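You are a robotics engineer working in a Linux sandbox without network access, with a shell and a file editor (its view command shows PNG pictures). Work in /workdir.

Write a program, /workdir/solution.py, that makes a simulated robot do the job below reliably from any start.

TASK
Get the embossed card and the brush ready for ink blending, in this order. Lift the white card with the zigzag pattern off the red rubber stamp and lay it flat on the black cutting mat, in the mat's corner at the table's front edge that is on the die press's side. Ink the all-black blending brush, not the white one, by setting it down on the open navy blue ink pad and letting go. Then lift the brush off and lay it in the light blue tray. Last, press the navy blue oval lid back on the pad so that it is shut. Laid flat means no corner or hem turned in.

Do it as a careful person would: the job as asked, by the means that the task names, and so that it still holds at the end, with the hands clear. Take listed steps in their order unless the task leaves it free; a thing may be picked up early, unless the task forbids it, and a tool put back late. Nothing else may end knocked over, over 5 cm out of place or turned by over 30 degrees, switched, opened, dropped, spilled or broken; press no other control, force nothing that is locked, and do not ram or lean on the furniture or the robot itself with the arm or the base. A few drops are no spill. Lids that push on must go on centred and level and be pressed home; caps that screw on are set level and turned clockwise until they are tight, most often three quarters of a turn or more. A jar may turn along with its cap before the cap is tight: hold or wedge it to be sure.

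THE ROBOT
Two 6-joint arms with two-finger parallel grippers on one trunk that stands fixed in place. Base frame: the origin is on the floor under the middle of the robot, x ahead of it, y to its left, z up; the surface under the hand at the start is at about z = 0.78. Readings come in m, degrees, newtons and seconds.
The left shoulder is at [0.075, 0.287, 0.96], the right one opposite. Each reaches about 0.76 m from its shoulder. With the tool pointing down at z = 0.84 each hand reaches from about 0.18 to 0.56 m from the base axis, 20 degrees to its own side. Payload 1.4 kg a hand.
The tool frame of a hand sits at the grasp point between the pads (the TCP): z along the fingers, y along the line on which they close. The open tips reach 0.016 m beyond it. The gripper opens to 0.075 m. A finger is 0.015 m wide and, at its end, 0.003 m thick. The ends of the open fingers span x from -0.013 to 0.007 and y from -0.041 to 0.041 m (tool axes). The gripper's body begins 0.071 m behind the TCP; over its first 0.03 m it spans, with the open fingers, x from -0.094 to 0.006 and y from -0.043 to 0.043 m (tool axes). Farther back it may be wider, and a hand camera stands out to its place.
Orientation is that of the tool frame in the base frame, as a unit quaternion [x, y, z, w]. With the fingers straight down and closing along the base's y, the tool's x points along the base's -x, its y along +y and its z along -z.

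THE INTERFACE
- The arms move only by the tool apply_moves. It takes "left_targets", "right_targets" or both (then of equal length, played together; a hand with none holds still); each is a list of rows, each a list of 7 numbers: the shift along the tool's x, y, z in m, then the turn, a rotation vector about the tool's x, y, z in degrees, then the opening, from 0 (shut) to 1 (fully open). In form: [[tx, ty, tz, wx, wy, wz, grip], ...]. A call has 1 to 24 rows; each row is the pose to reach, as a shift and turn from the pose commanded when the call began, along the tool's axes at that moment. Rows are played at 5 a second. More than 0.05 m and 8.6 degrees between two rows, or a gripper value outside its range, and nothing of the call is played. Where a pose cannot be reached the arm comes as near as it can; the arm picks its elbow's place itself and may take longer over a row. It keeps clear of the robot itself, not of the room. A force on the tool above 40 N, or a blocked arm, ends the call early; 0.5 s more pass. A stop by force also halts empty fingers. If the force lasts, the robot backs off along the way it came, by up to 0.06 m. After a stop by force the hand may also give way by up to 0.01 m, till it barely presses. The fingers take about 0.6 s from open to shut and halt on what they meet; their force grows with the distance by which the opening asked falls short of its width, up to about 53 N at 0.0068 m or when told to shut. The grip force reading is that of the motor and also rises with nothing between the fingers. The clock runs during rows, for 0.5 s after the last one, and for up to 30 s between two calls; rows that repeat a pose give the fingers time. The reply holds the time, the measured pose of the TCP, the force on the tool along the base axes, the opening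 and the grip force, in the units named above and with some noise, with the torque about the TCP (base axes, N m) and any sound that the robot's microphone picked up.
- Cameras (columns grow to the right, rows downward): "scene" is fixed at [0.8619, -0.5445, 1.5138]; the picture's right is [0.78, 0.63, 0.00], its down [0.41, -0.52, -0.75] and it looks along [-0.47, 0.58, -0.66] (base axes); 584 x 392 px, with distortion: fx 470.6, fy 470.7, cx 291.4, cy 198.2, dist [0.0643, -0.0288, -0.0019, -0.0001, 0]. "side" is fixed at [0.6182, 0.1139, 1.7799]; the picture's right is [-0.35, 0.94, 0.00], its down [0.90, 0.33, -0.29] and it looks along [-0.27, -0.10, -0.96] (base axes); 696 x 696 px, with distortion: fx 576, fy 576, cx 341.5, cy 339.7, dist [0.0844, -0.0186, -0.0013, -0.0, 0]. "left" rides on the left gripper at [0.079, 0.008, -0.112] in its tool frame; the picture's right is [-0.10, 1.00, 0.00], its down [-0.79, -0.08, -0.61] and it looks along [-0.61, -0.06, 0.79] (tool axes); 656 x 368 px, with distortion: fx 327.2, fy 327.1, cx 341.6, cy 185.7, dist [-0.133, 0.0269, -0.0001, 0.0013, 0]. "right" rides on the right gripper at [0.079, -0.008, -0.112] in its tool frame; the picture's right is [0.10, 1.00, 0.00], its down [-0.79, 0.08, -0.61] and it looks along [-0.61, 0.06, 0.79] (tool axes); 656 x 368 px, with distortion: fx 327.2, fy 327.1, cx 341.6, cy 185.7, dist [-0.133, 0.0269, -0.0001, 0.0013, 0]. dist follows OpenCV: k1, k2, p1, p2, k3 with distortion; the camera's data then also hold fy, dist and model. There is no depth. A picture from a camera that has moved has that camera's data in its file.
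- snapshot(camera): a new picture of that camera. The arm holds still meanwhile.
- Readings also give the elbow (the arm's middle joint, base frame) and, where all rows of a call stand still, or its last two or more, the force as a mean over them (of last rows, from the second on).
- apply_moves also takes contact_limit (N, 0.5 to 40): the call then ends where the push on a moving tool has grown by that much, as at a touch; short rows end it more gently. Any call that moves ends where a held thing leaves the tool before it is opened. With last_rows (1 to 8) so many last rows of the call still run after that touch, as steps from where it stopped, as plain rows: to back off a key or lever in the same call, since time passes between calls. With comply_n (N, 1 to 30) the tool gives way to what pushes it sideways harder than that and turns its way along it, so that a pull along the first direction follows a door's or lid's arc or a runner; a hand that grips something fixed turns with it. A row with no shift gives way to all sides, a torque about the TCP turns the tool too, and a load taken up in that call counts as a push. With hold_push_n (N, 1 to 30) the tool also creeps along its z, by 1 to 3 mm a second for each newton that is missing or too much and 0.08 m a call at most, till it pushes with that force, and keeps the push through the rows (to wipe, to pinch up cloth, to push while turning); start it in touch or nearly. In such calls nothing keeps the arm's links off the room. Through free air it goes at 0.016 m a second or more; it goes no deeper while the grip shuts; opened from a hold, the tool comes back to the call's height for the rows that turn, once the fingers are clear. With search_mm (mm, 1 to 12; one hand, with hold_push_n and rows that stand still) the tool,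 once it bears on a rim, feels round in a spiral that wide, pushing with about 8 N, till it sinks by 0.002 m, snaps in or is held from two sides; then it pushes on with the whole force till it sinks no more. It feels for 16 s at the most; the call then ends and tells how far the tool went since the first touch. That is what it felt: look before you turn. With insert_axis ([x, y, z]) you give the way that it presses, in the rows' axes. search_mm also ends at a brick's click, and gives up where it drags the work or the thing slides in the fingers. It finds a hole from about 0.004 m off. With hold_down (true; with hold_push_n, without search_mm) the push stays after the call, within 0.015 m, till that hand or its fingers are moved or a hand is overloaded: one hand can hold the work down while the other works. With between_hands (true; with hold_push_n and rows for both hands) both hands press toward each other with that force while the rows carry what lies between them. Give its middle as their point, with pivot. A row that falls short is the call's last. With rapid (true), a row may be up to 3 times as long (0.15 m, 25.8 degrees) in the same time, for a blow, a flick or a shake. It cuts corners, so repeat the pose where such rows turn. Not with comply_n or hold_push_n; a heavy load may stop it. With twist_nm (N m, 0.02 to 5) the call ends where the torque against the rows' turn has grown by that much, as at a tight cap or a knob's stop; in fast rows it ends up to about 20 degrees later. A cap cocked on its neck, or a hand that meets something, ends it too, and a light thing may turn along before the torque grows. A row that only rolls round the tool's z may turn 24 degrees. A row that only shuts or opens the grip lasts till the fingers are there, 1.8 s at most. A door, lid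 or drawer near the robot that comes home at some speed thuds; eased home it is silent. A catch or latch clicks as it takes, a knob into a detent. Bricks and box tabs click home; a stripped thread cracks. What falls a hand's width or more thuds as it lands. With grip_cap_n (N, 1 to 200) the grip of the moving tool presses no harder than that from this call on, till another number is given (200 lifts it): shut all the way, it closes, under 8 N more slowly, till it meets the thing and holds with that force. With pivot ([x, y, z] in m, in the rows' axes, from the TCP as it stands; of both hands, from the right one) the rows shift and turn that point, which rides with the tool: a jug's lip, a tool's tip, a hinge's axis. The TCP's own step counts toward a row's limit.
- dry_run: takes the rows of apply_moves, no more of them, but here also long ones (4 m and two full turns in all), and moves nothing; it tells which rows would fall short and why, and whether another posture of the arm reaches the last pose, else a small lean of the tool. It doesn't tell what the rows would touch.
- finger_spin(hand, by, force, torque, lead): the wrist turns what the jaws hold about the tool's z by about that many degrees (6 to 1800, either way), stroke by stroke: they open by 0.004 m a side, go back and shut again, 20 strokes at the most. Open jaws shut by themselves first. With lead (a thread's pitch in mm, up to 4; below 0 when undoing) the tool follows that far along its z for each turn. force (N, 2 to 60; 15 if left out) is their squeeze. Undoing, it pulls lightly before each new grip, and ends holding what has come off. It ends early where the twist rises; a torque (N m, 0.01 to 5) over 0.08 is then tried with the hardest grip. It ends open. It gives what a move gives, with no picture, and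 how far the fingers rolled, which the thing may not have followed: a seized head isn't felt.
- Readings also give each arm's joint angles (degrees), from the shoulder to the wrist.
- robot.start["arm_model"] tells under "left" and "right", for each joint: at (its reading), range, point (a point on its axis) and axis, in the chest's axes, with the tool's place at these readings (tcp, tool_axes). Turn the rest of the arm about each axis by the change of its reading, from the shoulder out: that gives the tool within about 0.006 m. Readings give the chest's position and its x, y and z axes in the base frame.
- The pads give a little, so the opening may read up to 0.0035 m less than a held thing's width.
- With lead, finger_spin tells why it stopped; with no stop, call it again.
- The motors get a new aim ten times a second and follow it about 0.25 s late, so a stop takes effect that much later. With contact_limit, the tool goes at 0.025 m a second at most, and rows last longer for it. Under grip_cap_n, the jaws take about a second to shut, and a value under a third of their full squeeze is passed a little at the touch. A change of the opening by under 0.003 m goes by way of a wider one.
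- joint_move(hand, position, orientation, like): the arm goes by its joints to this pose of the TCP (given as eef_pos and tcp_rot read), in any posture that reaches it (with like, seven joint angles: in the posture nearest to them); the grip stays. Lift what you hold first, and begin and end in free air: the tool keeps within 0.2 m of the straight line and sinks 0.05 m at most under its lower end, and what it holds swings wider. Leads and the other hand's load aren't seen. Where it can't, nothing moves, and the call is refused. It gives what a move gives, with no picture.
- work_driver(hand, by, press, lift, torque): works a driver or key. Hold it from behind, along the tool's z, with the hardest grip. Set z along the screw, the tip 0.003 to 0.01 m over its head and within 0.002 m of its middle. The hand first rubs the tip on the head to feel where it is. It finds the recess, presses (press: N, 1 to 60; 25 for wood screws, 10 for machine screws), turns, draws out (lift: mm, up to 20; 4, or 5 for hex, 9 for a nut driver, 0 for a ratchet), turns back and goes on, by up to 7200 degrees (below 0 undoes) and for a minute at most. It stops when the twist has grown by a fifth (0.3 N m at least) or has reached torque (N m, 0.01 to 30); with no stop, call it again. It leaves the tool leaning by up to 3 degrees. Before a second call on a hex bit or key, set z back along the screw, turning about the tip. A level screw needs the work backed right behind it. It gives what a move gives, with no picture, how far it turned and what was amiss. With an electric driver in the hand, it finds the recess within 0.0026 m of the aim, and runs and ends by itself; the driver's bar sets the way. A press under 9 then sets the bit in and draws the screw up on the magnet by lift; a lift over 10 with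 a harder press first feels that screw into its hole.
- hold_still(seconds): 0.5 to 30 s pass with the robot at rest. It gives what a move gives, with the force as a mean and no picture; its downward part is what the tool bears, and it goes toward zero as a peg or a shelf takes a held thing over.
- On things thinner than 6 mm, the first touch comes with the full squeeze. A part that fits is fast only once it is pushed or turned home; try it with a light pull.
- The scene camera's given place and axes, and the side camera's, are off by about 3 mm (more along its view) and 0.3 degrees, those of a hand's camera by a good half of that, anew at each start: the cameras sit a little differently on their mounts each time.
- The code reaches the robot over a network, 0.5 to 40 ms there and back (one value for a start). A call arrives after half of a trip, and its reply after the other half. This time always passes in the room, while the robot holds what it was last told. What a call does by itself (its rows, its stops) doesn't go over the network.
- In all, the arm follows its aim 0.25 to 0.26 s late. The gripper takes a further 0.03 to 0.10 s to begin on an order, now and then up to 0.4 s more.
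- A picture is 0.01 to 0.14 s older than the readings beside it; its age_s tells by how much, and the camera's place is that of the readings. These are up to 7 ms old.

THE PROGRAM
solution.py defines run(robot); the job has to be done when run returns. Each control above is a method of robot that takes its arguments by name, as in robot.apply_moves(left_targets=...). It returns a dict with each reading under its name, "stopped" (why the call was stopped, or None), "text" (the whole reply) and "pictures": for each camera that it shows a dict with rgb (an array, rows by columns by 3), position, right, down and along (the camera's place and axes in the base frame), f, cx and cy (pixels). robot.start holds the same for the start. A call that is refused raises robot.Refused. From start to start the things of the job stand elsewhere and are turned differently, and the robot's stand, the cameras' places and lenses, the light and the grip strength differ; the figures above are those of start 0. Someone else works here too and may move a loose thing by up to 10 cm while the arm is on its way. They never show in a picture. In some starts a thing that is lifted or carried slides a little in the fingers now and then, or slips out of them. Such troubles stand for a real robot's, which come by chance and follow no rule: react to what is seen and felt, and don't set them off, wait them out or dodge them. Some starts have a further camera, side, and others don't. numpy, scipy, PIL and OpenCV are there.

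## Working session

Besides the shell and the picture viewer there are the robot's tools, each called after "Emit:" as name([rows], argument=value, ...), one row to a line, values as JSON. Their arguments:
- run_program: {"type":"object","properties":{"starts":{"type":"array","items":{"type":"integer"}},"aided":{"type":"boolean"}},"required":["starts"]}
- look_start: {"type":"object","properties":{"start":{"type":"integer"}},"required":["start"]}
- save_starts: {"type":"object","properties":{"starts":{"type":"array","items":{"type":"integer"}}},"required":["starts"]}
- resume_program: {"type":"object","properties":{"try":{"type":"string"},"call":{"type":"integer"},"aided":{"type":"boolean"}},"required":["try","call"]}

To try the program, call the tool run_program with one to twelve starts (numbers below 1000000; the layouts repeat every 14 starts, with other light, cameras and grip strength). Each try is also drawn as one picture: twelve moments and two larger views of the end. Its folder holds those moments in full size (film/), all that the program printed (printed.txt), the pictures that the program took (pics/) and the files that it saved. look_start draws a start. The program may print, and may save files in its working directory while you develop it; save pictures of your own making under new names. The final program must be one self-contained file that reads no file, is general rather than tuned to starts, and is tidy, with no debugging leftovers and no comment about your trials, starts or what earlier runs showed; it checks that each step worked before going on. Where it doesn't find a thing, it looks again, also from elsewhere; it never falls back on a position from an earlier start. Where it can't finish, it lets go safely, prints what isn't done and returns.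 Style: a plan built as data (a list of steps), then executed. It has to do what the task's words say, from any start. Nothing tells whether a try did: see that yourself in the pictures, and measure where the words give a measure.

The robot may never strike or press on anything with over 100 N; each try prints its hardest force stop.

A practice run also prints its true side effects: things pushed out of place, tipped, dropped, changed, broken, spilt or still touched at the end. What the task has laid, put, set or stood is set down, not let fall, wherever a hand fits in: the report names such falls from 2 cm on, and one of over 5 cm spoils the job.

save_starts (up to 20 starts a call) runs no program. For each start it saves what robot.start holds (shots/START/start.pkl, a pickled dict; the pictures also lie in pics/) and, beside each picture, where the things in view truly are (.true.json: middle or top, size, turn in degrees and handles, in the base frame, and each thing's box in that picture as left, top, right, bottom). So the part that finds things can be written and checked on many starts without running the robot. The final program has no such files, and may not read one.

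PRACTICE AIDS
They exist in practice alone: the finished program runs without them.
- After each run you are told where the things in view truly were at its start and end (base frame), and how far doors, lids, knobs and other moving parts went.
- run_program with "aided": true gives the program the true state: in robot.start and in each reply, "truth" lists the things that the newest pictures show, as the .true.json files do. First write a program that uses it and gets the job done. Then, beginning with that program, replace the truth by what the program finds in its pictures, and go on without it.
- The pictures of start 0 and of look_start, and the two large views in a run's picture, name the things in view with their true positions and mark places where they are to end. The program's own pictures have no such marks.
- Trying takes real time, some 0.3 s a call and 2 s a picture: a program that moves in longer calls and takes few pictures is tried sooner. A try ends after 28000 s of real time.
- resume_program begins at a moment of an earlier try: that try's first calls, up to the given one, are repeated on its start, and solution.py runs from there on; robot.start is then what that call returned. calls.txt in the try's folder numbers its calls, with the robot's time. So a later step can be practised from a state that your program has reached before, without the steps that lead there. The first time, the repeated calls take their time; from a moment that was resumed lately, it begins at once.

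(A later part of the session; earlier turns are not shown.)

Emit:
run_program(starts=[0,1,2,3,4,5,6,7,8,9,10,11], aided=true)

```text
start 0: the program ran to its end; ended at 142 s after 117 calls; force stops 0; side effects: none; picture: runs/025_start0/film.png
truly, at the start (base frame, m): zigzag card middle [0.742, 0.069, 0.789], its own corners [[0.654, 0.069, 0.789], [0.72, -0.016, 0.788], [0.831, 0.07, 0.789], [0.764, 0.155, 0.789]], 100% lying open; near left corner of the cutting mat top [0.555, 0.105, 0.782], turned -90.0 degrees; blending brush middle [0.287, 0.129, 0.792], turned 76.0 degrees; ink pad middle [0.389, -0.036, 0.787], turned -116.0 degrees; powder tray top [0.257, -0.319, 0.783], turned -98.0 degrees; ink pad lid middle [0.26, -0.1, 0.786], turned -90.0 degrees; heat tool switch middle [0.517, -0.178, 0.838], slid to 0.0 (shut 0.0, open 0.01); powder tray middle [0.257, -0.319, 0.791], turned -98.0 degrees; heat tool middle [0.546, -0.122, 0.808], turned 62.0 degrees; heat tool stand middle [0.543, -0.129, 0.793], turned to -0.0 degrees (shut 0.0, open 80.0); clear press plate middle [0.485, 0.318, 0.781], turned -88.0 degrees; opal powder jar middle [0.675, -0.218, 0.799], turned -152.0 degrees
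truly, at the end (base frame, m): zigzag card middle [0.558, 0.109, 0.783], its own corners [[0.505, 0.038, 0.783], [0.613, 0.039, 0.783], [0.612, 0.179, 0.783], [0.504, 0.178, 0.783]], 100% lying open; near left corner of the cutting mat top [0.556, 0.104, 0.782], turned -90.0 degrees; blending brush middle [0.287, 0.129, 0.792], turned 76.0 degrees; ink pad middle [0.389, -0.036, 0.787], turned -116.0 degrees; powder tray top [0.257, -0.319, 0.783], turned -98.0 degrees; powder tray middle [0.257, -0.319, 0.791], turned -98.0 degrees; heatproof tile middle [0.508, -0.505, 0.783], turned -90.0 degrees; clear press plate middle [0.485, 0.318, 0.781], turned -88.0 degrees; card offcut middle [0.54, 0.448, 0.78], its own corners [[0.491, 0.448, 0.78], [0.497, 0.425, 0.78], [0.589, 0.448, 0.78], [0.583, 0.471, 0.78]], 100% lying open; ink pad lid middle [0.26, -0.1, 0.786], turned -90.0 degrees; heat tool cord middle [0.495, -0.691, 0.785]
truly, parts that move: heat tool switch slides from 0 (shut) to 10 (open) mm: 0 at the start, 0 to 0 on the way, 0 at the end; heat tool stand turns from 0 (shut) to 80 (open) degrees: -0 at the start, -0 to -0 on the way, -0 at the end; press bed slides from 0 (shut) to 270 (open) mm: 0 at the start, 0 to 0 on the way, 0 at the end
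staged move_card 9
Trying to lift the card off the stamp and lay it on the mat: staged drop
All done.

start 1: the program ran to its end; ended at 151 s after 125 calls; force stops 0; side effects: none; picture: runs/025_start1/film.png
truly, at the start (base frame, m): zigzag card middle [0.742, 0.069, 0.789], its own corners [[0.654, 0.069, 0.789], [0.72, -0.016, 0.788], [0.831, 0.07, 0.789], [0.764, 0.155, 0.789]], 100% lying open; near left corner of the cutting mat top [0.555, 0.105, 0.782], turned -90.0 degrees; blending brush middle [0.245, 0.132, 0.792], turned -43.0 degrees; ink pad middle [0.401, -0.035, 0.787], turned 96.0 degrees; powder tray top [0.332, -0.323, 0.783], turned -167.0 degrees; ink pad lid middle [0.26, -0.1, 0.786], turned -90.0 degrees; powder tray middle [0.332, -0.323, 0.791], turned -167.0 degrees; heat tool switch middle [0.517, -0.178, 0.838], slid to 0.0 (shut 0.0, open 0.01); heat tool middle [0.546, -0.122, 0.808], turned 62.0 degrees; heat tool stand middle [0.543, -0.129, 0.793], turned to -0.0 degrees (shut 0.0, open 80.0); clear press plate middle [0.485, 0.318, 0.781], turned -88.0 degrees; opal powder jar middle [0.675, -0.218, 0.799], turned -152.0 degrees
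truly, at the end (base frame, m): zigzag card middle [0.561, 0.109, 0.783], its own corners [[0.51, 0.037, 0.784], [0.617, 0.041, 0.785], [0.612, 0.181, 0.783], [0.504, 0.176, 0.783]], 100% lying open; near left corner of the cutting mat top [0.556, 0.104, 0.782], turned -90.0 degrees; blending brush middle [0.245, 0.132, 0.792], turned -43.0 degrees; ink pad middle [0.401, -0.035, 0.787], turned 96.0 degrees; powder tray top [0.332, -0.323, 0.783], turned -167.0 degrees; powder tray middle [0.332, -0.323, 0.791], turned -167.0 degrees; heatproof tile middle [0.508, -0.505, 0.783], turned -90.0 degrees; clear press plate middle [0.485, 0.318, 0.781], turned -88.0 degrees; card offcut middle [0.54, 0.448, 0.78], its own corners [[0.491, 0.448, 0.78], [0.497, 0.425, 0.78], [0.589, 0.448, 0.78], [0.583, 0.471, 0.78]], 100% lying open; ink pad lid middle [0.26, -0.1, 0.786], turned -90.0 degrees; heat tool cord middle [0.495, -0.691, 0.785]
truly, parts that move: heat tool switch slides from 0 (shut) to 10 (open) mm: 0 at the start, 0 to 0 on the way, 0 at the end; heat tool stand turns from 0 (shut) to 80 (open) degrees: -0 at the start, -0 to -0 on the way, -0 at the end; die press crank turns from 0 (shut) to 1432 (open) degrees: 0 at the start, 0 to 0 on the way, 0 at the end; press bed slides from 0 (shut) to 270 (open) mm: 0 at the start, 0 to 0 on the way, 0 at the end
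staged move_card 2
Trying to lift the card off the stamp and lay it on the mat: staged drop
All done.

start 2: the program ran to its end; ended at 308 s after 211 calls; force stops 0; side effects: none; picture: runs/025_start2/film.png
truly, at the start (base frame, m): zigzag card middle [0.742, 0.169, 0.789], its own corners [[0.654, 0.169, 0.789], [0.72, 0.084, 0.788], [0.831, 0.17, 0.789], [0.764, 0.255, 0.789]], 100% lying open; near left corner of the cutting mat top [0.555, 0.205, 0.782], turned -90.0 degrees; blending brush middle [0.294, 0.164, 0.792], turned -35.0 degrees; ink pad middle [0.386, 0.015, 0.787], turned -161.0 degrees; powder tray top [0.272, -0.265, 0.783], turned -99.0 degrees; ink pad lid middle [0.26, 0.0, 0.786], turned -90.0 degrees; powder tray middle [0.272, -0.265, 0.791], turned -99.0 degrees; heat tool switch middle [0.517, -0.078, 0.838], slid to 0.0 (shut 0.0, open 0.01); heat tool middle [0.546, -0.022, 0.808], turned 62.0 degrees; heat tool stand middle [0.543, -0.029, 0.793], turned to -0.0 degrees (shut 0.0, open 80.0); clear press plate middle [0.485, 0.418, 0.781], turned -88.0 degrees
truly, at the end (base frame, m): zigzag card middle [0.742, 0.169, 0.789], its own corners [[0.654, 0.169, 0.789], [0.72, 0.084, 0.788], [0.831, 0.17, 0.789], [0.764, 0.255, 0.789]], 100% lying open; near left corner of the cutting mat top [0.555, 0.205, 0.782], turned -90.0 degrees; blending brush middle [0.27, -0.264, 0.796], turned 108.0 degrees; ink pad middle [0.387, 0.013, 0.787], turned -161.0 degrees; powder tray top [0.272, -0.265, 0.783], turned -99.0 degrees; powder tray middle [0.272, -0.265, 0.791], turned -99.0 degrees; clear press plate middle [0.485, 0.418, 0.781], turned -88.0 degrees; heatproof tile middle [0.508, -0.405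, 0.783], turned -90.0 degrees; heat tool cord middle [0.495, -0.591, 0.785]; card offcut middle [0.54, 0.548, 0.78], its own corners [[0.491, 0.548, 0.78], [0.497, 0.525, 0.78], [0.589, 0.548, 0.78], [0.583, 0.571, 0.78]], 100% lying open
truly, parts that move: heat tool switch slides from 0 (shut) to 10 (open) mm: 0 at the start, 0 to 0 on the way, 0 at the end; heat tool stand turns from 0 (shut) to 80 (open) degrees: -0 at the start, -0 to -0 on the way, -0 at the end; press bed slides from 0 (shut) to 270 (open) mm: 0 at the start, 0 to 0 on the way, 0 at the end
staged lid in 21
Trying to press the lid on the ink pad: no arm can take the lid to its place
All done.

start 3: the program ran to its end; ended at 193 s after 163 calls; force stops 0; side effects: none; picture: runs/025_start3/film.png
truly, at the start (base frame, m): zigzag card middle [0.742, 0.069, 0.789], its own corners [[0.654, 0.069, 0.789], [0.72, -0.016, 0.788], [0.831, 0.07, 0.789], [0.764, 0.155, 0.789]], 100% lying open; near left corner of the cutting mat top [0.555, 0.105, 0.782], turned -90.0 degrees; blending brush middle [0.289, 0.082, 0.792], turned 49.0 degrees; ink pad middle [0.385, -0.067, 0.787], turned -98.0 degrees; powder tray top [0.29, -0.309, 0.783], turned 79.0 degrees; ink pad lid middle [0.26, -0.1, 0.786], turned -90.0 degrees; powder tray middle [0.29, -0.309, 0.791], turned 79.0 degrees; heat tool switch middle [0.517, -0.178, 0.838], slid to 0.0 (shut 0.0, open 0.01); heat tool middle [0.546, -0.122, 0.808], turned 62.0 degrees; heat tool stand middle [0.543, -0.129, 0.793], turned to -0.0 degrees (shut 0.0, open 80.0); clear press plate middle [0.485, 0.318, 0.781], turned -88.0 degrees; opal powder jar middle [0.675, -0.218, 0.799], turned -152.0 degrees; heatproof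 tile middle [0.508, -0.505, 0.783], turned -90.0 degrees
truly, at the end (base frame, m): zigzag card middle [0.742, 0.069, 0.789], its own corners [[0.654, 0.069, 0.789], [0.72, -0.016, 0.788], [0.831, 0.07, 0.789], [0.764, 0.155, 0.789]], 100% lying open; near left corner of the cutting mat top [0.555, 0.105, 0.782], turned -90.0 degrees; blending brush middle [0.288, -0.31, 0.796], turned 107.0 degrees; ink pad middle [0.384, -0.067, 0.787], turned -99.0 degrees; powder tray top [0.29, -0.309, 0.783], turned 79.0 degrees; powder tray middle [0.29, -0.309, 0.791], turned 79.0 degrees; heatproof tile middle [0.508, -0.505, 0.783], turned -90.0 degrees; clear press plate middle [0.485, 0.318, 0.781], turned -88.0 degrees; card offcut middle [0.54, 0.448, 0.78], its own corners [[0.491, 0.448, 0.78], [0.497, 0.425, 0.78], [0.589, 0.448, 0.78], [0.583, 0.471, 0.78]], 100% lying open; heat tool cord middle [0.495, -0.691, 0.785]
truly, parts that move: heat tool switch slides from 0 (shut) to 10 (open) mm: 0 at the start, 0 to 0 on the way, 0 at the end; heat tool stand turns from 0 (shut) to 80 (open) degrees: -0 at the start, -0 to -0 on the way, -0 at the end
staged put_brush_away 22
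Trying to lay the brush in the tray: staged drop
All done.

start 4: the program ran to its end; ended at 311 s after 234 calls; force stops 0; side effects: none; picture: runs/025_start4/film.png
truly, at the start (base frame, m): zigzag card middle [0.742, 0.069, 0.789], its own corners [[0.654, 0.069, 0.789], [0.72, -0.016, 0.788], [0.831, 0.07, 0.789], [0.764, 0.155, 0.789]], 100% lying open; near left corner of the cutting mat top [0.555, 0.105, 0.782], turned -90.0 degrees; blending brush middle [0.377, 0.118, 0.792], turned -15.0 degrees; ink pad middle [0.379, -0.069, 0.787], turned -16.0 degrees; powder tray top [0.302, -0.375, 0.783], turned 159.0 degrees; ink pad lid middle [0.26, -0.1, 0.786], turned -90.0 degrees; heat tool switch middle [0.517, -0.178, 0.838], slid to 0.0 (shut 0.0, open 0.01); powder tray middle [0.302, -0.375, 0.791], turned 159.0 degrees; heat tool middle [0.546, -0.122, 0.808], turned 62.0 degrees; heat tool stand middle [0.543, -0.129, 0.793], turned to -0.0 degrees (shut 0.0, open 80.0); clear press plate middle [0.485, 0.318, 0.781], turned -88.0 degrees; opal powder jar middle [0.675, -0.218, 0.799], turned -152.0 degrees; heatproof tile middle [0.508, -0.505, 0.783], turned -90.0 degrees
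truly, at the end (base frame, m): zigzag card middle [0.742, 0.069, 0.789], its own corners [[0.654, 0.069, 0.789], [0.72, -0.016, 0.788], [0.831, 0.07, 0.789], [0.764, 0.155, 0.789]], 100% lying open; near left corner of the cutting mat top [0.555, 0.105, 0.782], turned -90.0 degrees; blending brush middle [0.351, 0.057, 0.792], turned -14.0 degrees; ink pad middle [0.379, -0.069, 0.787], turned -16.0 degrees; powder tray top [0.302, -0.375, 0.783], turned 159.0 degrees; powder tray middle [0.302, -0.375, 0.791], turned 159.0 degrees; heatproof tile middle [0.508, -0.505, 0.783], turned -90.0 degrees; clear press plate middle [0.485, 0.318, 0.781], turned -88.0 degrees; card offcut middle [0.54, 0.448, 0.78], its own corners [[0.491, 0.448, 0.78], [0.497, 0.425, 0.78], [0.589, 0.448, 0.78], [0.583, 0.471, 0.78]], 100% lying open; ink pad lid middle [0.26, -0.1, 0.786], turned -90.0 degrees; heat tool cord middle [0.495, -0.691, 0.785]
truly, parts that move: heat tool switch slides from 0 (shut) to 10 (open) mm: 0 at the start, 0 to 0 on the way, 0 at the end; heat tool stand turns from 0 (shut) to 80 (open) degrees: -0 at the start, -0 to -0 on the way, -0 at the end; press bed slides from 0 (shut) to 270 (open) mm: 0 at the start, 0 to 0 on the way, 0 at the end; die press crank turns from 0 (shut) to 1432 (open) degrees: 0 at the start, 0 to 0 on the way, 0 at the end
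staged lid in 9
Trying to lay the brush in the tray: the black brush is not under the hand
Trying to lay the brush in the tray: the fingers missed the black brush
Trying to lay the brush in the tray: the fingers missed the black brush
Trying to lay the brush in the tray: the fingers missed the black brush
Trying to lay the brush in the tray: the fingers missed the black brush
Trying to lay the brush in the tray: the fingers missed the black brush
Trying to lay the brush in the tray: the fingers missed the black brush
Trying to lay the brush in the tray: the fingers missed the black brush
Not done: lay the brush in the tray; press the lid on the ink pad

start 5: the program ran to its end; ended at 331 s after 248 calls; force stops 0; side effects: none; picture: runs/025_start5/film.png
truly, at the start (base frame, m): zigzag card middle [0.742, 0.069, 0.789], its own corners [[0.654, 0.069, 0.789], [0.72, -0.016, 0.788], [0.831, 0.07, 0.789], [0.764, 0.155, 0.789]], 100% lying open; near left corner of the cutting mat top [0.555, 0.105, 0.782], turned -90.0 degrees; blending brush middle [0.317, 0.049, 0.792], turned -33.0 degrees; ink pad middle [0.384, -0.169, 0.787], turned -117.0 degrees; powder tray top [0.294, -0.399, 0.783], turned -52.0 degrees; ink pad lid middle [0.26, -0.1, 0.786], turned -90.0 degrees; heat tool switch middle [0.517, -0.178, 0.838], slid to 0.0 (shut 0.0, open 0.01); powder tray middle [0.294, -0.399, 0.791], turned -52.0 degrees; clear press plate middle [0.485, 0.318, 0.781], turned -88.0 degrees; heat tool middle [0.546, -0.122, 0.808], turned 62.0 degrees; heat tool stand middle [0.543, -0.129, 0.793], turned to -0.0 degrees (shut 0.0, open 80.0); card offcut middle [0.54, 0.448, 0.78], its own corners [[0.491, 0.448, 0.78], [0.497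, 0.425, 0.78], [0.589, 0.448, 0.78], [0.583, 0.471, 0.78]], 100% lying open
truly, at the end (base frame, m): zigzag card middle [0.742, 0.069, 0.789], its own corners [[0.654, 0.069, 0.789], [0.72, -0.016, 0.788], [0.831, 0.07, 0.789], [0.764, 0.155, 0.789]], 100% lying open; near left corner of the cutting mat top [0.555, 0.105, 0.782], turned -90.0 degrees; blending brush middle [0.288, -0.401, 0.796], turned 160.0 degrees; ink pad middle [0.388, -0.173, 0.787], turned -117.0 degrees; powder tray top [0.294, -0.399, 0.783], turned -52.0 degrees; powder tray middle [0.294, -0.399, 0.791], turned -52.0 degrees; heatproof tile middle [0.508, -0.505, 0.783], turned -90.0 degrees; clear press plate middle [0.485, 0.318, 0.781], turned -88.0 degrees; ink pad lid middle [0.388, -0.173, 0.792], turned -118.0 degrees; card offcut middle [0.54, 0.448, 0.78], its own corners [[0.491, 0.448, 0.78], [0.497, 0.425, 0.78], [0.589, 0.448, 0.78], [0.583, 0.471, 0.78]], 100% lying open; heat tool cord middle [0.495, -0.691, 0.785]
truly, parts that move: heat tool switch slides from 0 (shut) to 10 (open) mm: 0 at the start, 0 to 0 on the way, 0 at the end; heat tool stand turns from 0 (shut) to 80 (open) degrees: -0 at the start, -0 to -0 on the way, -0 at the end; press bed slides from 0 (shut) to 270 (open) mm: 0 at the start, 0 to 0 on the way, 0 at the end; die press crank turns from 0 (shut) to 1432 (open) degrees: 0 at the start, 0 to 0 on the way, 0 at the end
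staged put_brush_away 14
Trying to set the black brush down on the ink pad: the black brush is not under the hand
Trying to lay the brush in the tray: staged drop
Trying to lay the brush in the tray: the black brush is not where it was seen before
Trying to lay the brush in the tray: the black brush is not under the hand
Trying to lay the brush in the tray: the black brush is not under the hand
Trying to lay the brush in the tray: the black brush is not under the hand
All done.

start 6: the program ran to its end; ended at 264 s after 218 calls; force stops 0; side effects: none; picture: runs/025_start6/film.png
truly, at the start (base frame, m): zigzag card middle [0.742, 0.069, 0.789], its own corners [[0.654, 0.069, 0.789], [0.72, -0.016, 0.788], [0.831, 0.07, 0.789], [0.764, 0.155, 0.789]], 100% lying open; near left corner of the cutting mat top [0.555, 0.105, 0.782], turned -90.0 degrees; blending brush middle [0.256, 0.149, 0.792], turned 39.0 degrees; ink pad middle [0.37, -0.126, 0.787], turned -96.0 degrees; powder tray top [0.298, -0.382, 0.783], turned 11.0 degrees; ink pad lid middle [0.26, -0.1, 0.786], turned -90.0 degrees; heat tool switch middle [0.517, -0.178, 0.838], slid to 0.0 (shut 0.0, open 0.01); clear press plate middle [0.485, 0.318, 0.781], turned -88.0 degrees; powder tray middle [0.298, -0.382, 0.791], turned 11.0 degrees; heat tool middle [0.546, -0.122, 0.808], turned 62.0 degrees; heat tool stand middle [0.543, -0.129, 0.793], turned to -0.0 degrees (shut 0.0, open 80.0); card offcut middle [0.54, 0.448, 0.78], its own corners [[0.491, 0.448, 0.78], [0.497, 0.425, 0.78], [0.589, 0.448, 0.78], [0.583, 0.471, 0.78]], 100% lying open
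truly, at the end (base frame, m): zigzag card middle [0.742, 0.069, 0.789], its own corners [[0.654, 0.069, 0.789], [0.72, -0.016, 0.788], [0.831, 0.07, 0.789], [0.764, 0.155, 0.789]], 100% lying open; near left corner of the cutting mat top [0.555, 0.105, 0.782], turned -90.0 degrees; blending brush middle [0.3, -0.383, 0.796], turned -141.0 degrees; ink pad middle [0.37, -0.126, 0.787], turned -96.0 degrees; powder tray top [0.298, -0.382, 0.783], turned 11.0 degrees; powder tray middle [0.298, -0.382, 0.791], turned 11.0 degrees; heatproof tile middle [0.508, -0.505, 0.783], turned -90.0 degrees; clear press plate middle [0.485, 0.318, 0.781], turned -88.0 degrees; card offcut middle [0.54, 0.448, 0.78], its own corners [[0.491, 0.448, 0.78], [0.497, 0.425, 0.78], [0.589, 0.448, 0.78], [0.583, 0.471, 0.78]], 100% lying open; heat tool cord middle [0.495, -0.691, 0.785]; ink pad lid middle [0.37, -0.126, 0.792], turned -95.0 degrees
truly, parts that move: heat tool switch slides from 0 (shut) to 10 (open) mm: 0 at the start, 0 to 0 on the way, 0 at the end; heat tool stand turns from 0 (shut) to 80 (open) degrees: -0 at the start, -0 to -0 on the way, -0 at the end; press bed slides from 0 (shut) to 270 (open) mm: 0 at the start, 0 to 0 on the way, 0 at the end; die press crank turns from 0 (shut) to 1432 (open) degrees: 0 at the start, 0 to 0 on the way, 0 at the end
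staged put_brush_away 16
Trying to lay the brush in the tray: staged drop
All done.

start 7: the program ran to its end; ended at 289 s after 208 calls; force stops 0; side effects: none; picture: runs/025_start7/film.png
truly, at the start (base frame, m): zigzag card middle [0.742, 0.069, 0.789], its own corners [[0.654, 0.069, 0.789], [0.72, -0.016, 0.788], [0.831, 0.07, 0.789], [0.764, 0.155, 0.789]], 100% lying open; near left corner of the cutting mat top [0.555, 0.105, 0.782], turned -90.0 degrees; blending brush middle [0.337, 0.12, 0.792], turned 169.0 degrees; ink pad middle [0.381, -0.006, 0.787], turned -3.0 degrees; powder tray top [0.301, -0.413, 0.783], turned -23.0 degrees; ink pad lid middle [0.26, -0.1, 0.786], turned -90.0 degrees; heat tool switch middle [0.517, -0.178, 0.838], slid to 0.0 (shut 0.0, open 0.01); heat tool middle [0.546, -0.122, 0.808], turned 62.0 degrees; heat tool stand middle [0.543, -0.129, 0.793], turned to -0.0 degrees (shut 0.0, open 80.0); powder tray middle [0.301, -0.413, 0.791], turned -23.0 degrees; clear press plate middle [0.485, 0.318, 0.781], turned -88.0 degrees; opal powder jar middle [0.675, -0.218, 0.799], turned -152.0 degrees; graph paper middle [0.702, -0.128, 0.783], its own corners [[0.63, 0.024, 0.783], [0.574, -0.237, 0.783], [0.774, -0.28, 0.783], [0.83, -0.019, 0.783]], 100% lying open; cutting mat middle [0.706, -0.102, 0.781], turned -90.0 degrees
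truly, at the end (base frame, m): zigzag card middle [0.742, 0.069, 0.789], its own corners [[0.654, 0.069, 0.789], [0.72, -0.016, 0.788], [0.831, 0.07, 0.789], [0.764, 0.155, 0.789]], 100% lying open; near left corner of the cutting mat top [0.555, 0.105, 0.782], turned -90.0 degrees; blending brush middle [0.302, -0.412, 0.796], turned 4.0 degrees; ink pad middle [0.38, -0.006, 0.787], turned -3.0 degrees; powder tray top [0.301, -0.413, 0.783], turned -23.0 degrees; powder tray middle [0.301, -0.413, 0.791], turned -23.0 degrees; heatproof tile middle [0.508, -0.505, 0.783], turned -90.0 degrees; clear press plate middle [0.485, 0.318, 0.781], turned -88.0 degrees; card offcut middle [0.54, 0.448, 0.78], its own corners [[0.491, 0.448, 0.78], [0.497, 0.425, 0.78], [0.589, 0.448, 0.78], [0.583, 0.471, 0.78]], 100% lying open; heat tool cord middle [0.495, -0.691, 0.785]
truly, parts that move: heat tool switch slides from 0 (shut) to 10 (open) mm: 0 at the start, 0 to 0 on the way, 0 at the end; heat tool stand turns from 0 (shut) to 80 (open) degrees: -0 at the start, -0 to -0 on the way, -0 at the end; press bed slides from 0 (shut) to 270 (open) mm: 0 at the start, 0 to 0 on the way, 0 at the end; die press crank turns from 0 (shut) to 1432 (open) degrees: 0 at the start, 0 to 0 on the way, 0 at the end
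staged shut_pad 9
Trying to lay the brush in the tray: the black brush is not under the hand
Trying to press the lid on the ink pad: staged drop
All done.

start 8: the program ran to its end; ended at 163 s after 131 calls; force stops 0; side effects: none; picture: runs/025_start8/film.png
truly, at the start (base frame, m): zigzag card middle [0.792, 0.319, 0.789], its own corners [[0.704, 0.319, 0.789], [0.77, 0.234, 0.788], [0.881, 0.32, 0.789], [0.814, 0.405, 0.789]], 100% lying open; near left corner of the cutting mat top [0.605, 0.355, 0.782], turned -90.0 degrees; blending brush middle [0.421, 0.429, 0.792], turned -178.0 degrees; ink pad middle [0.457, 0.223, 0.787], turned -87.0 degrees; powder tray top [0.348, -0.106, 0.783], turned 60.0 degrees; heatproof tile middle [0.558, -0.255, 0.783], turned -90.0 degrees; powder tray middle [0.348, -0.106, 0.791], turned 60.0 degrees; heat tool cord middle [0.546, -0.441, 0.785]; blending brush middle [0.679, -0.298, 0.792], turned -94.0 degrees; ink pad lid middle [0.31, 0.15, 0.786], turned -90.0 degrees; card offcut middle [0.725, -0.45, 0.78], its own corners [[0.686, -0.42, 0.78], [0.677, -0.442, 0.78], [0.764, -0.48, 0.78], [0.773, -0.458, 0.78]], 100% lying open; clear press plate middle [0.535, 0.568, 0.781], turned -88.0 degrees; heat tool switch middle [0.567, 0.072, 0.838], slid to 0.0 (shut 0.0, open 0.01); heat tool middle [0.596, 0.128, 0.808], turned 62.0 degrees; heat tool stand middle [0.593, 0.121, 0.793], turned to -0.0 degrees (shut 0.0, open 80.0)
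truly, at the end (base frame, m): zigzag card middle [0.607, 0.358, 0.783], its own corners [[0.558, 0.285, 0.783], [0.666, 0.293, 0.783], [0.655, 0.432, 0.783], [0.548, 0.424, 0.783]], 100% lying open; near left corner of the cutting mat top [0.606, 0.355, 0.782], turned -90.0 degrees; blending brush middle [0.421, 0.429, 0.792], turned -178.0 degrees; ink pad middle [0.457, 0.223, 0.787], turned -87.0 degrees; powder tray top [0.348, -0.106, 0.783], turned 60.0 degrees; ink pad lid middle [0.31, 0.15, 0.786], turned -90.0 degrees; clear press plate middle [0.535, 0.568, 0.781], turned -88.0 degrees; heat tool cord middle [0.546, -0.441, 0.785]; powder tray middle [0.348, -0.106, 0.791], turned 60.0 degrees
truly, parts that move: heat tool switch slides from 0 (shut) to 10 (open) mm: 0 at the start, 0 to 0 on the way, 0 at the end; heat tool stand turns from 0 (shut) to 80 (open) degrees: -0 at the start, -0 to -0 on the way, -0 at the end
staged move_card 4
Trying to lift the card off the stamp and lay it on the mat: staged drop
All done.

start 9: the program ran to its end; ended at 183 s after 144 calls; force stops 0; side effects: none; picture: runs/025_start9/film.png
truly, at the start (base frame, m): zigzag card middle [0.742, 0.069, 0.789], its own corners [[0.654, 0.069, 0.789], [0.72, -0.016, 0.788], [0.831, 0.07, 0.789], [0.764, 0.155, 0.789]], 100% lying open; near left corner of the cutting mat top [0.555, 0.105, 0.782], turned -90.0 degrees; blending brush middle [0.388, 0.194, 0.792], turned -177.0 degrees; ink pad middle [0.368, -0.088, 0.787], turned -162.0 degrees; powder tray top [0.314, -0.334, 0.783], turned 59.0 degrees; ink pad lid middle [0.26, -0.1, 0.786], turned -90.0 degrees; heat tool switch middle [0.517, -0.178, 0.838], slid to 0.0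 (shut 0.0, open 0.01); powder tray middle [0.314, -0.334, 0.791], turned 59.0 degrees; heat tool middle [0.546, -0.122, 0.808], turned 62.0 degrees; heat tool stand middle [0.543, -0.129, 0.793], turned to -0.0 degrees (shut 0.0, open 80.0); clear press plate middle [0.485, 0.318, 0.781], turned -88.0 degrees; opal powder jar middle [0.675, -0.218, 0.799], turned -152.0 degrees; card offcut middle [0.54, 0.448, 0.78], its own corners [[0.491, 0.448, 0.78], [0.497, 0.425, 0.78], [0.589, 0.448, 0.78], [0.583, 0.471, 0.78]], 100% lying open
truly, at the end (base frame, m): zigzag card middle [0.556, 0.11, 0.783], its own corners [[0.501, 0.04, 0.784], [0.609, 0.039, 0.784], [0.611, 0.179, 0.783], [0.503, 0.18, 0.783]], 100% lying open; near left corner of the cutting mat top [0.557, 0.104, 0.782], turned -90.0 degrees; blending brush middle [0.388, 0.194, 0.792], turned -177.0 degrees; ink pad middle [0.368, -0.088, 0.787], turned -162.0 degrees; powder tray top [0.314, -0.334, 0.783], turned 59.0 degrees; powder tray middle [0.314, -0.334, 0.791], turned 59.0 degrees; heatproof tile middle [0.508, -0.505, 0.783], turned -90.0 degrees; clear press plate middle [0.485, 0.318, 0.781], turned -88.0 degrees; card offcut middle [0.54, 0.448, 0.78], its own corners [[0.491, 0.448, 0.78], [0.497, 0.425, 0.78], [0.589, 0.448, 0.78], [0.583, 0.471, 0.78]], 100% lying open; ink pad lid middle [0.26, -0.1, 0.786], turned -90.0 degrees; heat tool cord middle [0.495, -0.691, 0.785]
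truly, parts that move: heat tool switch slides from 0 (shut) to 10 (open) mm: 0 at the start, 0 to 0 on the way, 0 at the end; heat tool stand turns from 0 (shut) to 80 (open) degrees: -0 at the start, -0 to -0 on the way, -0 at the end; press bed slides from 0 (shut) to 270 (open) mm: 0 at the start, 0 to 0 on the way, 0 at the end; die press crank turns from 0 (shut) to 1432 (open) degrees: 0 at the start, 0 to 0 on the way, 0 at the end
staged move_card 21
Trying to lift the card off the stamp and lay it on the mat: staged drop
All done.

start 10: the program ran to its end; ended at 276 s after 236 calls; force stops 0; side effects: none; picture: runs/025_start10/film.png
truly, at the start (base frame, m): zigzag card middle [0.547, 0.574, 0.789], its own corners [[0.484, 0.511, 0.789], [0.592, 0.498, 0.788], [0.609, 0.637, 0.789], [0.501, 0.65, 0.789]], 100% lying open; near left corner of the cutting mat top [0.389, 0.467, 0.782], turned -45.0 degrees; blending brush middle [0.279, 0.375, 0.792], turned -63.0 degrees; ink pad middle [0.382, 0.252, 0.787], turned -50.0 degrees; powder tray top [0.507, -0.076, 0.783], turned 71.0 degrees; ink pad lid middle [0.325, 0.113, 0.786], turned -45.0 degrees; clear press plate middle [0.189, 0.568, 0.781], turned -43.0 degrees; powder tray middle [0.507, -0.076, 0.791], turned 71.0 degrees; heat tool middle [0.543, 0.3, 0.808], turned 107.0 degrees; heat tool stand middle [0.546, 0.293, 0.793], turned to -0.0 degrees (shut 0.0, open 80.0); rubber background stamp middle [0.499, 0.6, 0.785], turned -38.0 degrees; die storage board middle [0.325, 0.696, 0.781], turned -47.0 degrees; lattice cover die middle [0.327, 0.697, 0.782], turned -49.0 degrees; heat tool switch middle [0.562, 0.24, 0.838], slid to 0.0 (shut 0.0, open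 0.01); card offcut middle [0.136, 0.699, 0.78], its own corners [[0.101, 0.664, 0.78], [0.122, 0.652, 0.78], [0.171, 0.733, 0.78], [0.15, 0.746, 0.78]], 100% lying open; cutting mat middle [0.642, 0.427, 0.781], turned -45.0 degrees
truly, at the end (base frame, m): zigzag card middle [0.547, 0.574, 0.789], its own corners [[0.484, 0.511, 0.789], [0.592, 0.498, 0.788], [0.609, 0.637, 0.789], [0.501, 0.65, 0.789]], 100% lying open; near left corner of the cutting mat top [0.389, 0.467, 0.782], turned -45.0 degrees; blending brush middle [0.507, -0.082, 0.796], turned 44.0 degrees; ink pad middle [0.379, 0.256, 0.787], turned -46.0 degrees; powder tray top [0.507, -0.076, 0.783], turned 71.0 degrees; clear press plate middle [0.189, 0.568, 0.781], turned -43.0 degrees; card offcut middle [0.136, 0.699, 0.78], its own corners [[0.101, 0.664, 0.78], [0.122, 0.652, 0.78], [0.171, 0.733, 0.78], [0.15, 0.746, 0.78]], 100% lying open; die storage board middle [0.325, 0.696, 0.781], turned -47.0 degrees; lattice cover die middle [0.327, 0.697, 0.782], turned -49.0 degrees; ink pad lid middle [0.379, 0.256, 0.792], turned -47.0 degrees; rubber background stamp middle [0.499, 0.6, 0.785], turned -38.0 degrees; die press crank middle [0.264, 0.853, 0.915], turned to 0.0 degrees (shut 0.0, open 1432.0); heat tool middle [0.543, 0.3, 0.808], turned 107.0 degrees; press bed middle [0.06, 0.866, 0.825], slid to 0.0 (shut 0.0, open 0.27); heat tool stand middle [0.546, 0.293, 0.793], turned to -0.0 degrees (shut 0.0, open 80.0)
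truly, parts that move: heat tool stand turns from 0 (shut) to 80 (open) degrees: -0 at the start, -0 to -0 on the way, -0 at the end; heat tool switch slides from 0 (shut) to 10 (open) mm: 0 at the start, 0 to 0 on the way, 0 at the end; die press crank turns from 0 (shut) to 1432 (open) degrees: 0 at the start, 0 to 0 on the way, 0 at the end; press bed slides from 0 (shut) to 270 (open) mm: 0 at the start, 0 to 0 on the way, 0 at the end
staged shut_pad 9
Trying to press the lid on the ink pad: staged drop
Trying to press the lid on the ink pad: the lid did not snap home
All done.

start 11: the program ran to its end; ended at 176 s after 124 calls; force stops 0; side effects: none; picture: runs/025_start11/film.png
truly, at the start (base frame, m): zigzag card middle [0.742, 0.069, 0.789], its own corners [[0.654, 0.069, 0.789], [0.72, -0.016, 0.788], [0.831, 0.07, 0.789], [0.764, 0.155, 0.789]], 100% lying open; near left corner of the cutting mat top [0.555, 0.105, 0.782], turned -90.0 degrees; blending brush middle [0.343, 0.177, 0.792], turned -162.0 degrees; ink pad middle [0.377, -0.055, 0.787], turned 120.0 degrees; powder tray top [0.346, -0.294, 0.783], turned -175.0 degrees; ink pad lid middle [0.26, -0.1, 0.786], turned -90.0 degrees; heat tool switch middle [0.517, -0.178, 0.838], slid to 0.0 (shut 0.0, open 0.01); powder tray middle [0.346, -0.294, 0.791], turned -175.0 degrees; heat tool middle [0.546, -0.122, 0.808], turned 62.0 degrees; clear press plate middle [0.485, 0.318, 0.781], turned -88.0 degrees; heat tool stand middle [0.543, -0.129, 0.793], turned to -0.0 degrees (shut 0.0, open 80.0); card offcut middle [0.54, 0.448, 0.78], its own corners [[0.491, 0.448, 0.78], [0.497, 0.425, 0.78], [0.589, 0.448, 0.78], [0.583, 0.471, 0.78]], 100%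 lying open; opal powder jar middle [0.675, -0.218, 0.799], turned -152.0 degrees
truly, at the end (base frame, m): zigzag card middle [0.742, 0.069, 0.789], its own corners [[0.654, 0.069, 0.789], [0.72, -0.016, 0.788], [0.831, 0.07, 0.789], [0.764, 0.155, 0.789]], 100% lying open; near left corner of the cutting mat top [0.555, 0.105, 0.782], turned -90.0 degrees; blending brush middle [0.348, 0.097, 0.792], turned 155.0 degrees; ink pad middle [0.377, -0.055, 0.787], turned 120.0 degrees; powder tray top [0.346, -0.294, 0.783], turned -175.0 degrees; powder tray middle [0.346, -0.294, 0.791], turned -175.0 degrees; heatproof tile middle [0.508, -0.505, 0.783], turned -90.0 degrees; clear press plate middle [0.485, 0.318, 0.781], turned -88.0 degrees; card offcut middle [0.54, 0.448, 0.78], its own corners [[0.491, 0.448, 0.78], [0.497, 0.425, 0.78], [0.589, 0.448, 0.78], [0.583, 0.471, 0.78]], 100% lying open; ink pad lid middle [0.26, -0.1, 0.786], turned -90.0 degrees; heat tool cord middle [0.496, -0.691, 0.785]
truly, parts that move: heat tool switch slides from 0 (shut) to 10 (open) mm: 0 at the start, 0 to 0 on the way, 0 at the end; heat tool stand turns from 0 (shut) to 80 (open) degrees: -0 at the start, -0 to -0 on the way, -0 at the end; press bed slides from 0 (shut) to 270 (open) mm: 0 at the start, 0 to 0 on the way, 0 at the end; die press crank turns from 0 (shut) to 1432 (open) degrees: 0 at the start, 0 to 0 on the way, 0 at the end
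staged ink_brush 15
Trying to set the black brush down on the ink pad: staged drop
Trying to set the black brush down on the ink pad: the black brush needs another grasp than was planned
Trying to set the black brush down on the ink pad: the black brush is not under the hand
Trying to set the black brush down on the ink pad: the black brush is not under the hand
Trying to set the black brush down on the ink pad: the black brush is not under the hand
Trying to set the black brush down on the ink pad: the black brush is not under the hand
Trying to set the black brush down on the ink pad: the black brush is not under the hand
Trying to set the black brush down on the ink pad: the black brush is not under the hand
Not done: set the black brush down on the ink pad; lay the brush in the tray; press the lid on the ink pad
```

```bash
cd /workdir; f(){ sed -E 's/ +/ /g' | cut -c1-140; }; sed -n '/STEP lay the brush/,$p' runs/025_start4/out.txt | grep -v "look " | f | head -30; echo ======; sed -n '/DROPPED/,$p' runs/025_start11/out.txt | grep -v -E "look |settle" | f | head -24; echo =====; sed -n '/DROPPED/,$p' runs/025_start5/out.txt | grep -v -E "look |settle" | f | head -44
```

```text
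[71] STEP lay the brush in the tray 81.9
[71] grasp right 0.3 6.0 [ 0. 0. -1.] -1.0
[83] mat by hand 0.89 at [ 0.704 -0.098 0.779] -0 ERR [-1.9 4.1 -0.8] -0.3 tilt 0/0
[85] fit tray 0 0.97 0.69 at [ 0.296 -0.372 0.78 ] 158 ERR [-5.7 2.9 -0.3] -0.6 tilt 0/0
[87] fit black brush 0 0.78 1.0 at [ 0.348 -0.056 0.79 ] -17 ERR [-4.7 6.8 0. ] -1.1 tilt 9/9
[89] REPLY 113.5 ['heard: thud']
[90] settle 0 [ 0.3547 -0.0578 0.8375] [ 0.3 -0. 0.6] [0. 0. 0.] [-0.5, 0.7, 1.1]
[91] fit black brush 0 0.02 0.65 at [ 0.351 -0.058 0.79 ] -4 ERR [ 3.8 -83.7 9.6] 9.7 tilt 8/179
[91] fit black brush 1 0.75 0.55 at [0.341 0.033 0.777] -23 ERR [-5.2 7. -2.6] -8.7 tilt 0/179
[91] fit black brush 1 0.77 0.56 at [0.341 0.033 0.777] -23 ERR [-5.2 7. -2.6] -8.6 tilt 0/179
[91] fit black brush -1 0.48 0.44 at [0.336 0.033 0.781] 155 ERR [-10. 6.9 0.6] 168.6 tilt 0/179
[91] FAILED the black brush is not under the hand
[93] STEP lay the brush in the tray 118.0
[93] grasp right 0.3 6.0 [ 0. 0. -1.] -1.0
[95] fit tray 0 0.97 0.69 at [ 0.297 -0.372 0.78 ] 159 ERR [-5.3 3.1 -0.1] -0.5 tilt 0/0
[97] fit black brush 0 0.03 1.0 at [ 0.369 -0.059 0.792] -21 ERR [ 20.8 -84.6 12.1] -6.5 tilt 8/179
[97] fit black brush 0 0.67 0.75 at [0.334 0.032 0.78 ] -21 ERR [-11.7 6.4 0.1] -6.6 tilt 0/179
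[97] fit black brush 0 0.65 0.77 at [0.337 0.031 0.78 ] -21 ERR [-8.8 5.4 -0.2] -7.2 tilt 0/179
[97] fit black brush 0 0.82 0.36 at [0.271 0.053 0.78 ] 165 ERR [-74.5 26.9 0.3] 178.8 tilt 0/179
[102] settle 2 [0.3446 0.0285 0.8261] [0.4 1.7 0.6] [2.3 1.4 1.8] [-4.9, -2.7, 0.5]
[103] fit black brush 0 0.77 0.69 at [0.341 0.034 0.782] -15 ERR [-5.2 8.1 1.5] -0.6 tilt 0/179
[104] settle 0 [0.3514 0.0313 0.8205] [0.8 0.5 1. ] [0. 0. 0.] [0.4, 1.1, 0.4]
[106] settle 1 [0.3514 0.0313 0.8135] [1.8 1.9 2.1] [2.2 2.3 3.7] [-3.7, -3.6, -0.1]
[107] settle 0 [0.3514 0.0313 0.8075] [-0.4 -0.2 -0.6] [0. 0. 0.] [-0.2, 0.2, 1.9]
[108] width 0.0
[110] settle 0 [0.3513 0.031 0.8199] [-1.3 -1.2 -1.3] [-0.9 -0.8 -1.3] [-2.5, -2.4, -0.8]
[111] settle 0 [0.3513 0.031 0.8429] [0.8 1.2 3. ] [0.5 0.8 3. ] [0.9, 1.2, -3.2]
[111] FAILED the fingers missed the black brush
[113] STEP lay the brush in the tray 145.3
[113] grasp right 0.3 6.0 [ 0. 0. -1.] -1.0
======
[53] DROPPED [0.322 0.065 0.844]
[53] FAILED staged drop
[57] STEP set the black brush down on the ink pad 72.5
[57] grasp right 0.06 6.0 [ 0. 0. -1.] 1.0
[68] mat by hand 0.87 at [ 0.707 -0.099 0.777] -0 ERR [ 1.4 2.7 -2.7] -0.1 tilt 0/0
[71] fit ink pad 0 0.95 1.0 at [ 0.374 -0.046 0.779] 119 ERR [-2.6 9.3 -1.2] -0.5 tilt 0/0
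[73] fit black brush 0 0.0 1.0 at [0.335 0.063 0.78 ] 166 ERR [-13. -33.7 0. ] 11.3 tilt 0/137
[73] fit black brush -1 0.65 1.0 at [0.345 0.1 0.78 ] 158 ERR [-3.1 2.6 -0.3] 3.2 tilt 0/137
[73] fit black brush 0 0.26 1.0 at [0.34 0.104 0.78 ] -25 ERR [-8.5 6.7 -0.2] 179.5 tilt 0/137
[73] fit black brush -1 0.66 1.0 at [0.345 0.1 0.78 ] 158 ERR [-3.2 2.7 -0.4] 3.2 tilt 0/137
[73] FAILED the black brush needs another grasp than was planned
[73] STEP set the black brush down on the ink pad 103.8
[73] grasp left 1.0 6.0 [-0.12 -0.12 -0.98] 1.0
[77] fit black brush -1 0.65 1.0 at [0.347 0.094 0.78 ] 157 ERR [-1.1 -2.8 -0.1] 2.2 tilt 0/137
[77] fit black brush -1 0.63 1.0 at [0.347 0.094 0.78 ] 157 ERR [-0.9 -2.9 0.1] 2.2 tilt 0/137
[77] fit black brush -1 0.64 1.0 at [0.347 0.094 0.78 ] 157 ERR [-1. -2.8 -0.1] 2.2 tilt 0/137
[77] fit black brush -1 0.64 1.0 at [0.347 0.094 0.78 ] 157 ERR [-1. -2.8 -0.1] 2.2 tilt 0/137
[81] fit black brush 0 0.49 0.84 at [0.349 0.095 0.78 ] 160 ERR [ 1.3 -1.9 -0.2] 5.4 tilt 0/137
[81] fit black brush -1 0.56 0.81 at [0.346 0.095 0.78 ] 158 ERR [-1.8 -2.4 -0.4] 3.0 tilt 0/137
[81] fit black brush 0 0.27 0.69 at [0.342 0.098 0.779] -22 ERR [-5.5 1.3 -0.5] -176.5 tilt 0/137
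[81] fit black brush 0 0.43 0.84 at [0.352 0.094 0.779] 160 ERR [ 4.2 -2.6 -0.6] 5.4 tilt 0/137
[81] FAILED the black brush is not under the hand
[83] STEP set the black brush down on the ink pad 124.6
[83] grasp left 1.0 6.0 [-0.12 -0.12 -0.98] 1.0
=====
[97] DROPPED [ 0.372 -0.186 0.84 ]
[97] FAILED staged drop
[101] STEP lay the brush in the tray 132.3
[101] grasp right 0.0 6.0 [ 0. 0. -1.] 1.0
[103] fit tray 0 0.8 0.7 at [ 0.294 -0.404 0.781] 128 ERR [ 0.1 -5.1 1. ] -0.1 tilt 0/0
[105] fit black brush 0 0.25 1.0 at [ 0.392 -0.18 0.788] -134 ERR [13.1 15.5 -2.4] -2.2 tilt 8/118
[105] fit black brush -1 0.52 0.89 at [ 0.385 -0.2 0.78 ] -132 ERR [ 5. -6.4 -9.5] 0.3 tilt 0/118
[105] fit black brush 0 0.48 0.81 at [ 0.377 -0.208 0.78 ] -130 ERR [ -3.1 -14.3 -9.7] 2.1 tilt 0/118
[105] fit black brush 0 0.47 0.9 at [ 0.385 -0.198 0.78 ] -129 ERR [ 5.1 -3.7 -9.6] 3.0 tilt 0/118
[107] fit black brush -1 0.34 0.87 at [ 0.393 -0.182 0.788] -125 ERR [14.1 13.4 -1.8] 7.2 tilt 8/118
[107] fit black brush 0 0.5 0.59 at [ 0.421 -0.137 0.78 ] 58 ERR [41.1 57.1 -9.9] -170.3 tilt 0/118
[107] fit black brush 0 0.29 0.94 at [ 0.38 -0.207 0.789] 43 ERR [ -1. -14.6 -1.6] 174.9 tilt 9/118
[107] fit black brush 0 0.43 0.94 at [ 0.386 -0.194 0.78 ] -120 ERR [ 6.3 -0.3 -9.8] 11.6 tilt 0/118
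[109] fit black brush 0 0.46 0.93 at [ 0.379 -0.189 0.791] -133 ERR [-0. 6. 0.4] -1.2 tilt 8/118
[109] fit black brush 0 0.65 0.94 at [ 0.385 -0.199 0.781] -136 ERR [ 5.4 -4.6 -9. ] -4.3 tilt 0/118
[109] fit black brush 0 0.39 0.63 at [ 0.434 -0.142 0.78 ] 49 ERR [54.1 51.6 -9.7] -178.5 tilt 0/118
[109] fit black brush -1 0.58 0.95 at [ 0.386 -0.198 0.78 ] -130 ERR [ 6.2 -4. -10.4] 2.1 tilt 0/118
[109] FAILED the black brush is not where it was seen before
[109] STEP lay the brush in the tray 147.5
[120] fit black brush 0 0.69 0.55 at [0.539 0.602 0.78 ] -101 ERR [159.3 796.1 -10.1] 31.3 tilt 0/118
[120] fit black brush 0 0.67 0.56 at [0.54 0.601 0.78 ] -100 ERR [159.8 795.3 -10.1] 31.9 tilt 0/118
[120] fit black brush 0 0.67 0.55 at [0.54 0.6 0.78] -101 ERR [159.6 794.4 -10.1] 31.4 tilt 0/118
[120] fit black brush 0 0.57 0.45 at [0.606 0.2 0.78 ] 5 ERR [226.1 393.9 -10. ] 136.9 tilt 0/118
[120] fit black brush 1 0.62 0.62 at [0.576 0.199 0.78 ] 178 ERR [196.1 392.8 -10. ] -50.2 tilt 0/118
[120] fit black brush 0 0.44 0.49 at [0.56 0.2 0.78] 5 ERR [180. 393.7 -10. ] 137.4 tilt 0/118
[120] fit black brush 0 0.43 1.0 at [0.531 0.184 0.78 ] -174 ERR [151.3 378.3 -9.8] -42.2 tilt 0/118
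[120] fit black brush 0 0.38 1.0 at [0.532 0.191 0.78 ] 175 ERR [151.7 385. -9.9] -52.8 tilt 0/118
[120] fit black brush 0 0.4 0.9 at [0.455 0.124 0.78 ] 99 ERR [ 74.7 318. -10. ] -129.4 tilt 0/118
[120] fit black brush 0 0.43 0.95 at [0.623 0.235 0.78 ] -8 ERR [242.9 429.1 -10. ] 123.9 tilt 0/118
[120] fit black brush 0 0.43 0.95 at [0.623 0.235 0.78 ] -8 ERR [242.9 429.1 -10. ] 123.9 tilt 0/118
[120] fit black brush -1 0.49 0.85 at [0.634 0.236 0.78 ] 176 ERR [254.5 429.7 -10. ] -51.8 tilt 0/118
[131] fit black brush 0 0.48 1.0 at [ 0.42 -0.395 0.78 ] -109 ERR [ 40.2 -200.9 -10.3] 22.9 tilt 0/118
[131] fit black brush 0 0.37 1.0 at [ 0.418 -0.395 0.78 ] 79 ERR [ 38.3 -200.9 -10. ] -148.5 tilt 0/118
[131] fit black brush 0 0.47 1.0 at [ 0.42 -0.395 0.78 ] -109 ERR [ 40.1 -200.8 -10.2] 22.8 tilt 0/118
[131] fit black brush 0 0.43 0.84 at [ 0.396 -0.188 0.78 ] -128 ERR [15.7 6.1 -9.6] 3.6 tilt 0/118
[131] fit black brush 0 0.37 1.0 at [ 0.427 -0.374 0.78 ] 78 ERR [ 46.6 -179.8 -10.1] -150.4 tilt 0/118
[131] fit black brush -1 0.56 0.77 at [ 0.391 -0.197 0.78 ] -132 ERR [10.9 -2.7 -9.7] -0.0 tilt 0/118
[131] fit black brush -1 0.72 1.0 at [ 0.386 -0.2 0.78 ] -131 ERR [ 5.6 -5.8 -9.6] 1.0 tilt 0/118
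[131] fit black brush -1 0.71 1.0 at [ 0.386 -0.2 0.78 ] -131 ERR [ 5.6 -5.8 -9.5] 1.0 tilt 0/118
[131] fit black brush -1 0.71 1.0 at [ 0.386 -0.2 0.78 ] -131 ERR [ 5.7 -5.8 -9.5] 1.0 tilt 0/118
[131] fit black brush 0 0.41 1.0 at [ 0.493 -0.165 0.78 ] -115 ERR [112.9 29.2 -9.9] 16.7 tilt 0/118
[131] fit black brush 0 0.48 1.0 at [ 0.494 -0.164 0.78 ] 63 ERR [113.8 30.5 -9.9] -165.1 tilt 0/118
[131] fit black brush 0 0.46 0.99 at [ 0.504 -0.14 0.78 ] -114 ERR [124.2 53.7 -10. ] 18.5 tilt 0/118
[131] fit black brush 0 0.43 1.0 at [ 0.503 -0.141 0.78 ] 62 ERR [122.7 53.3 -9.8] -166.2 tilt 0/118
```

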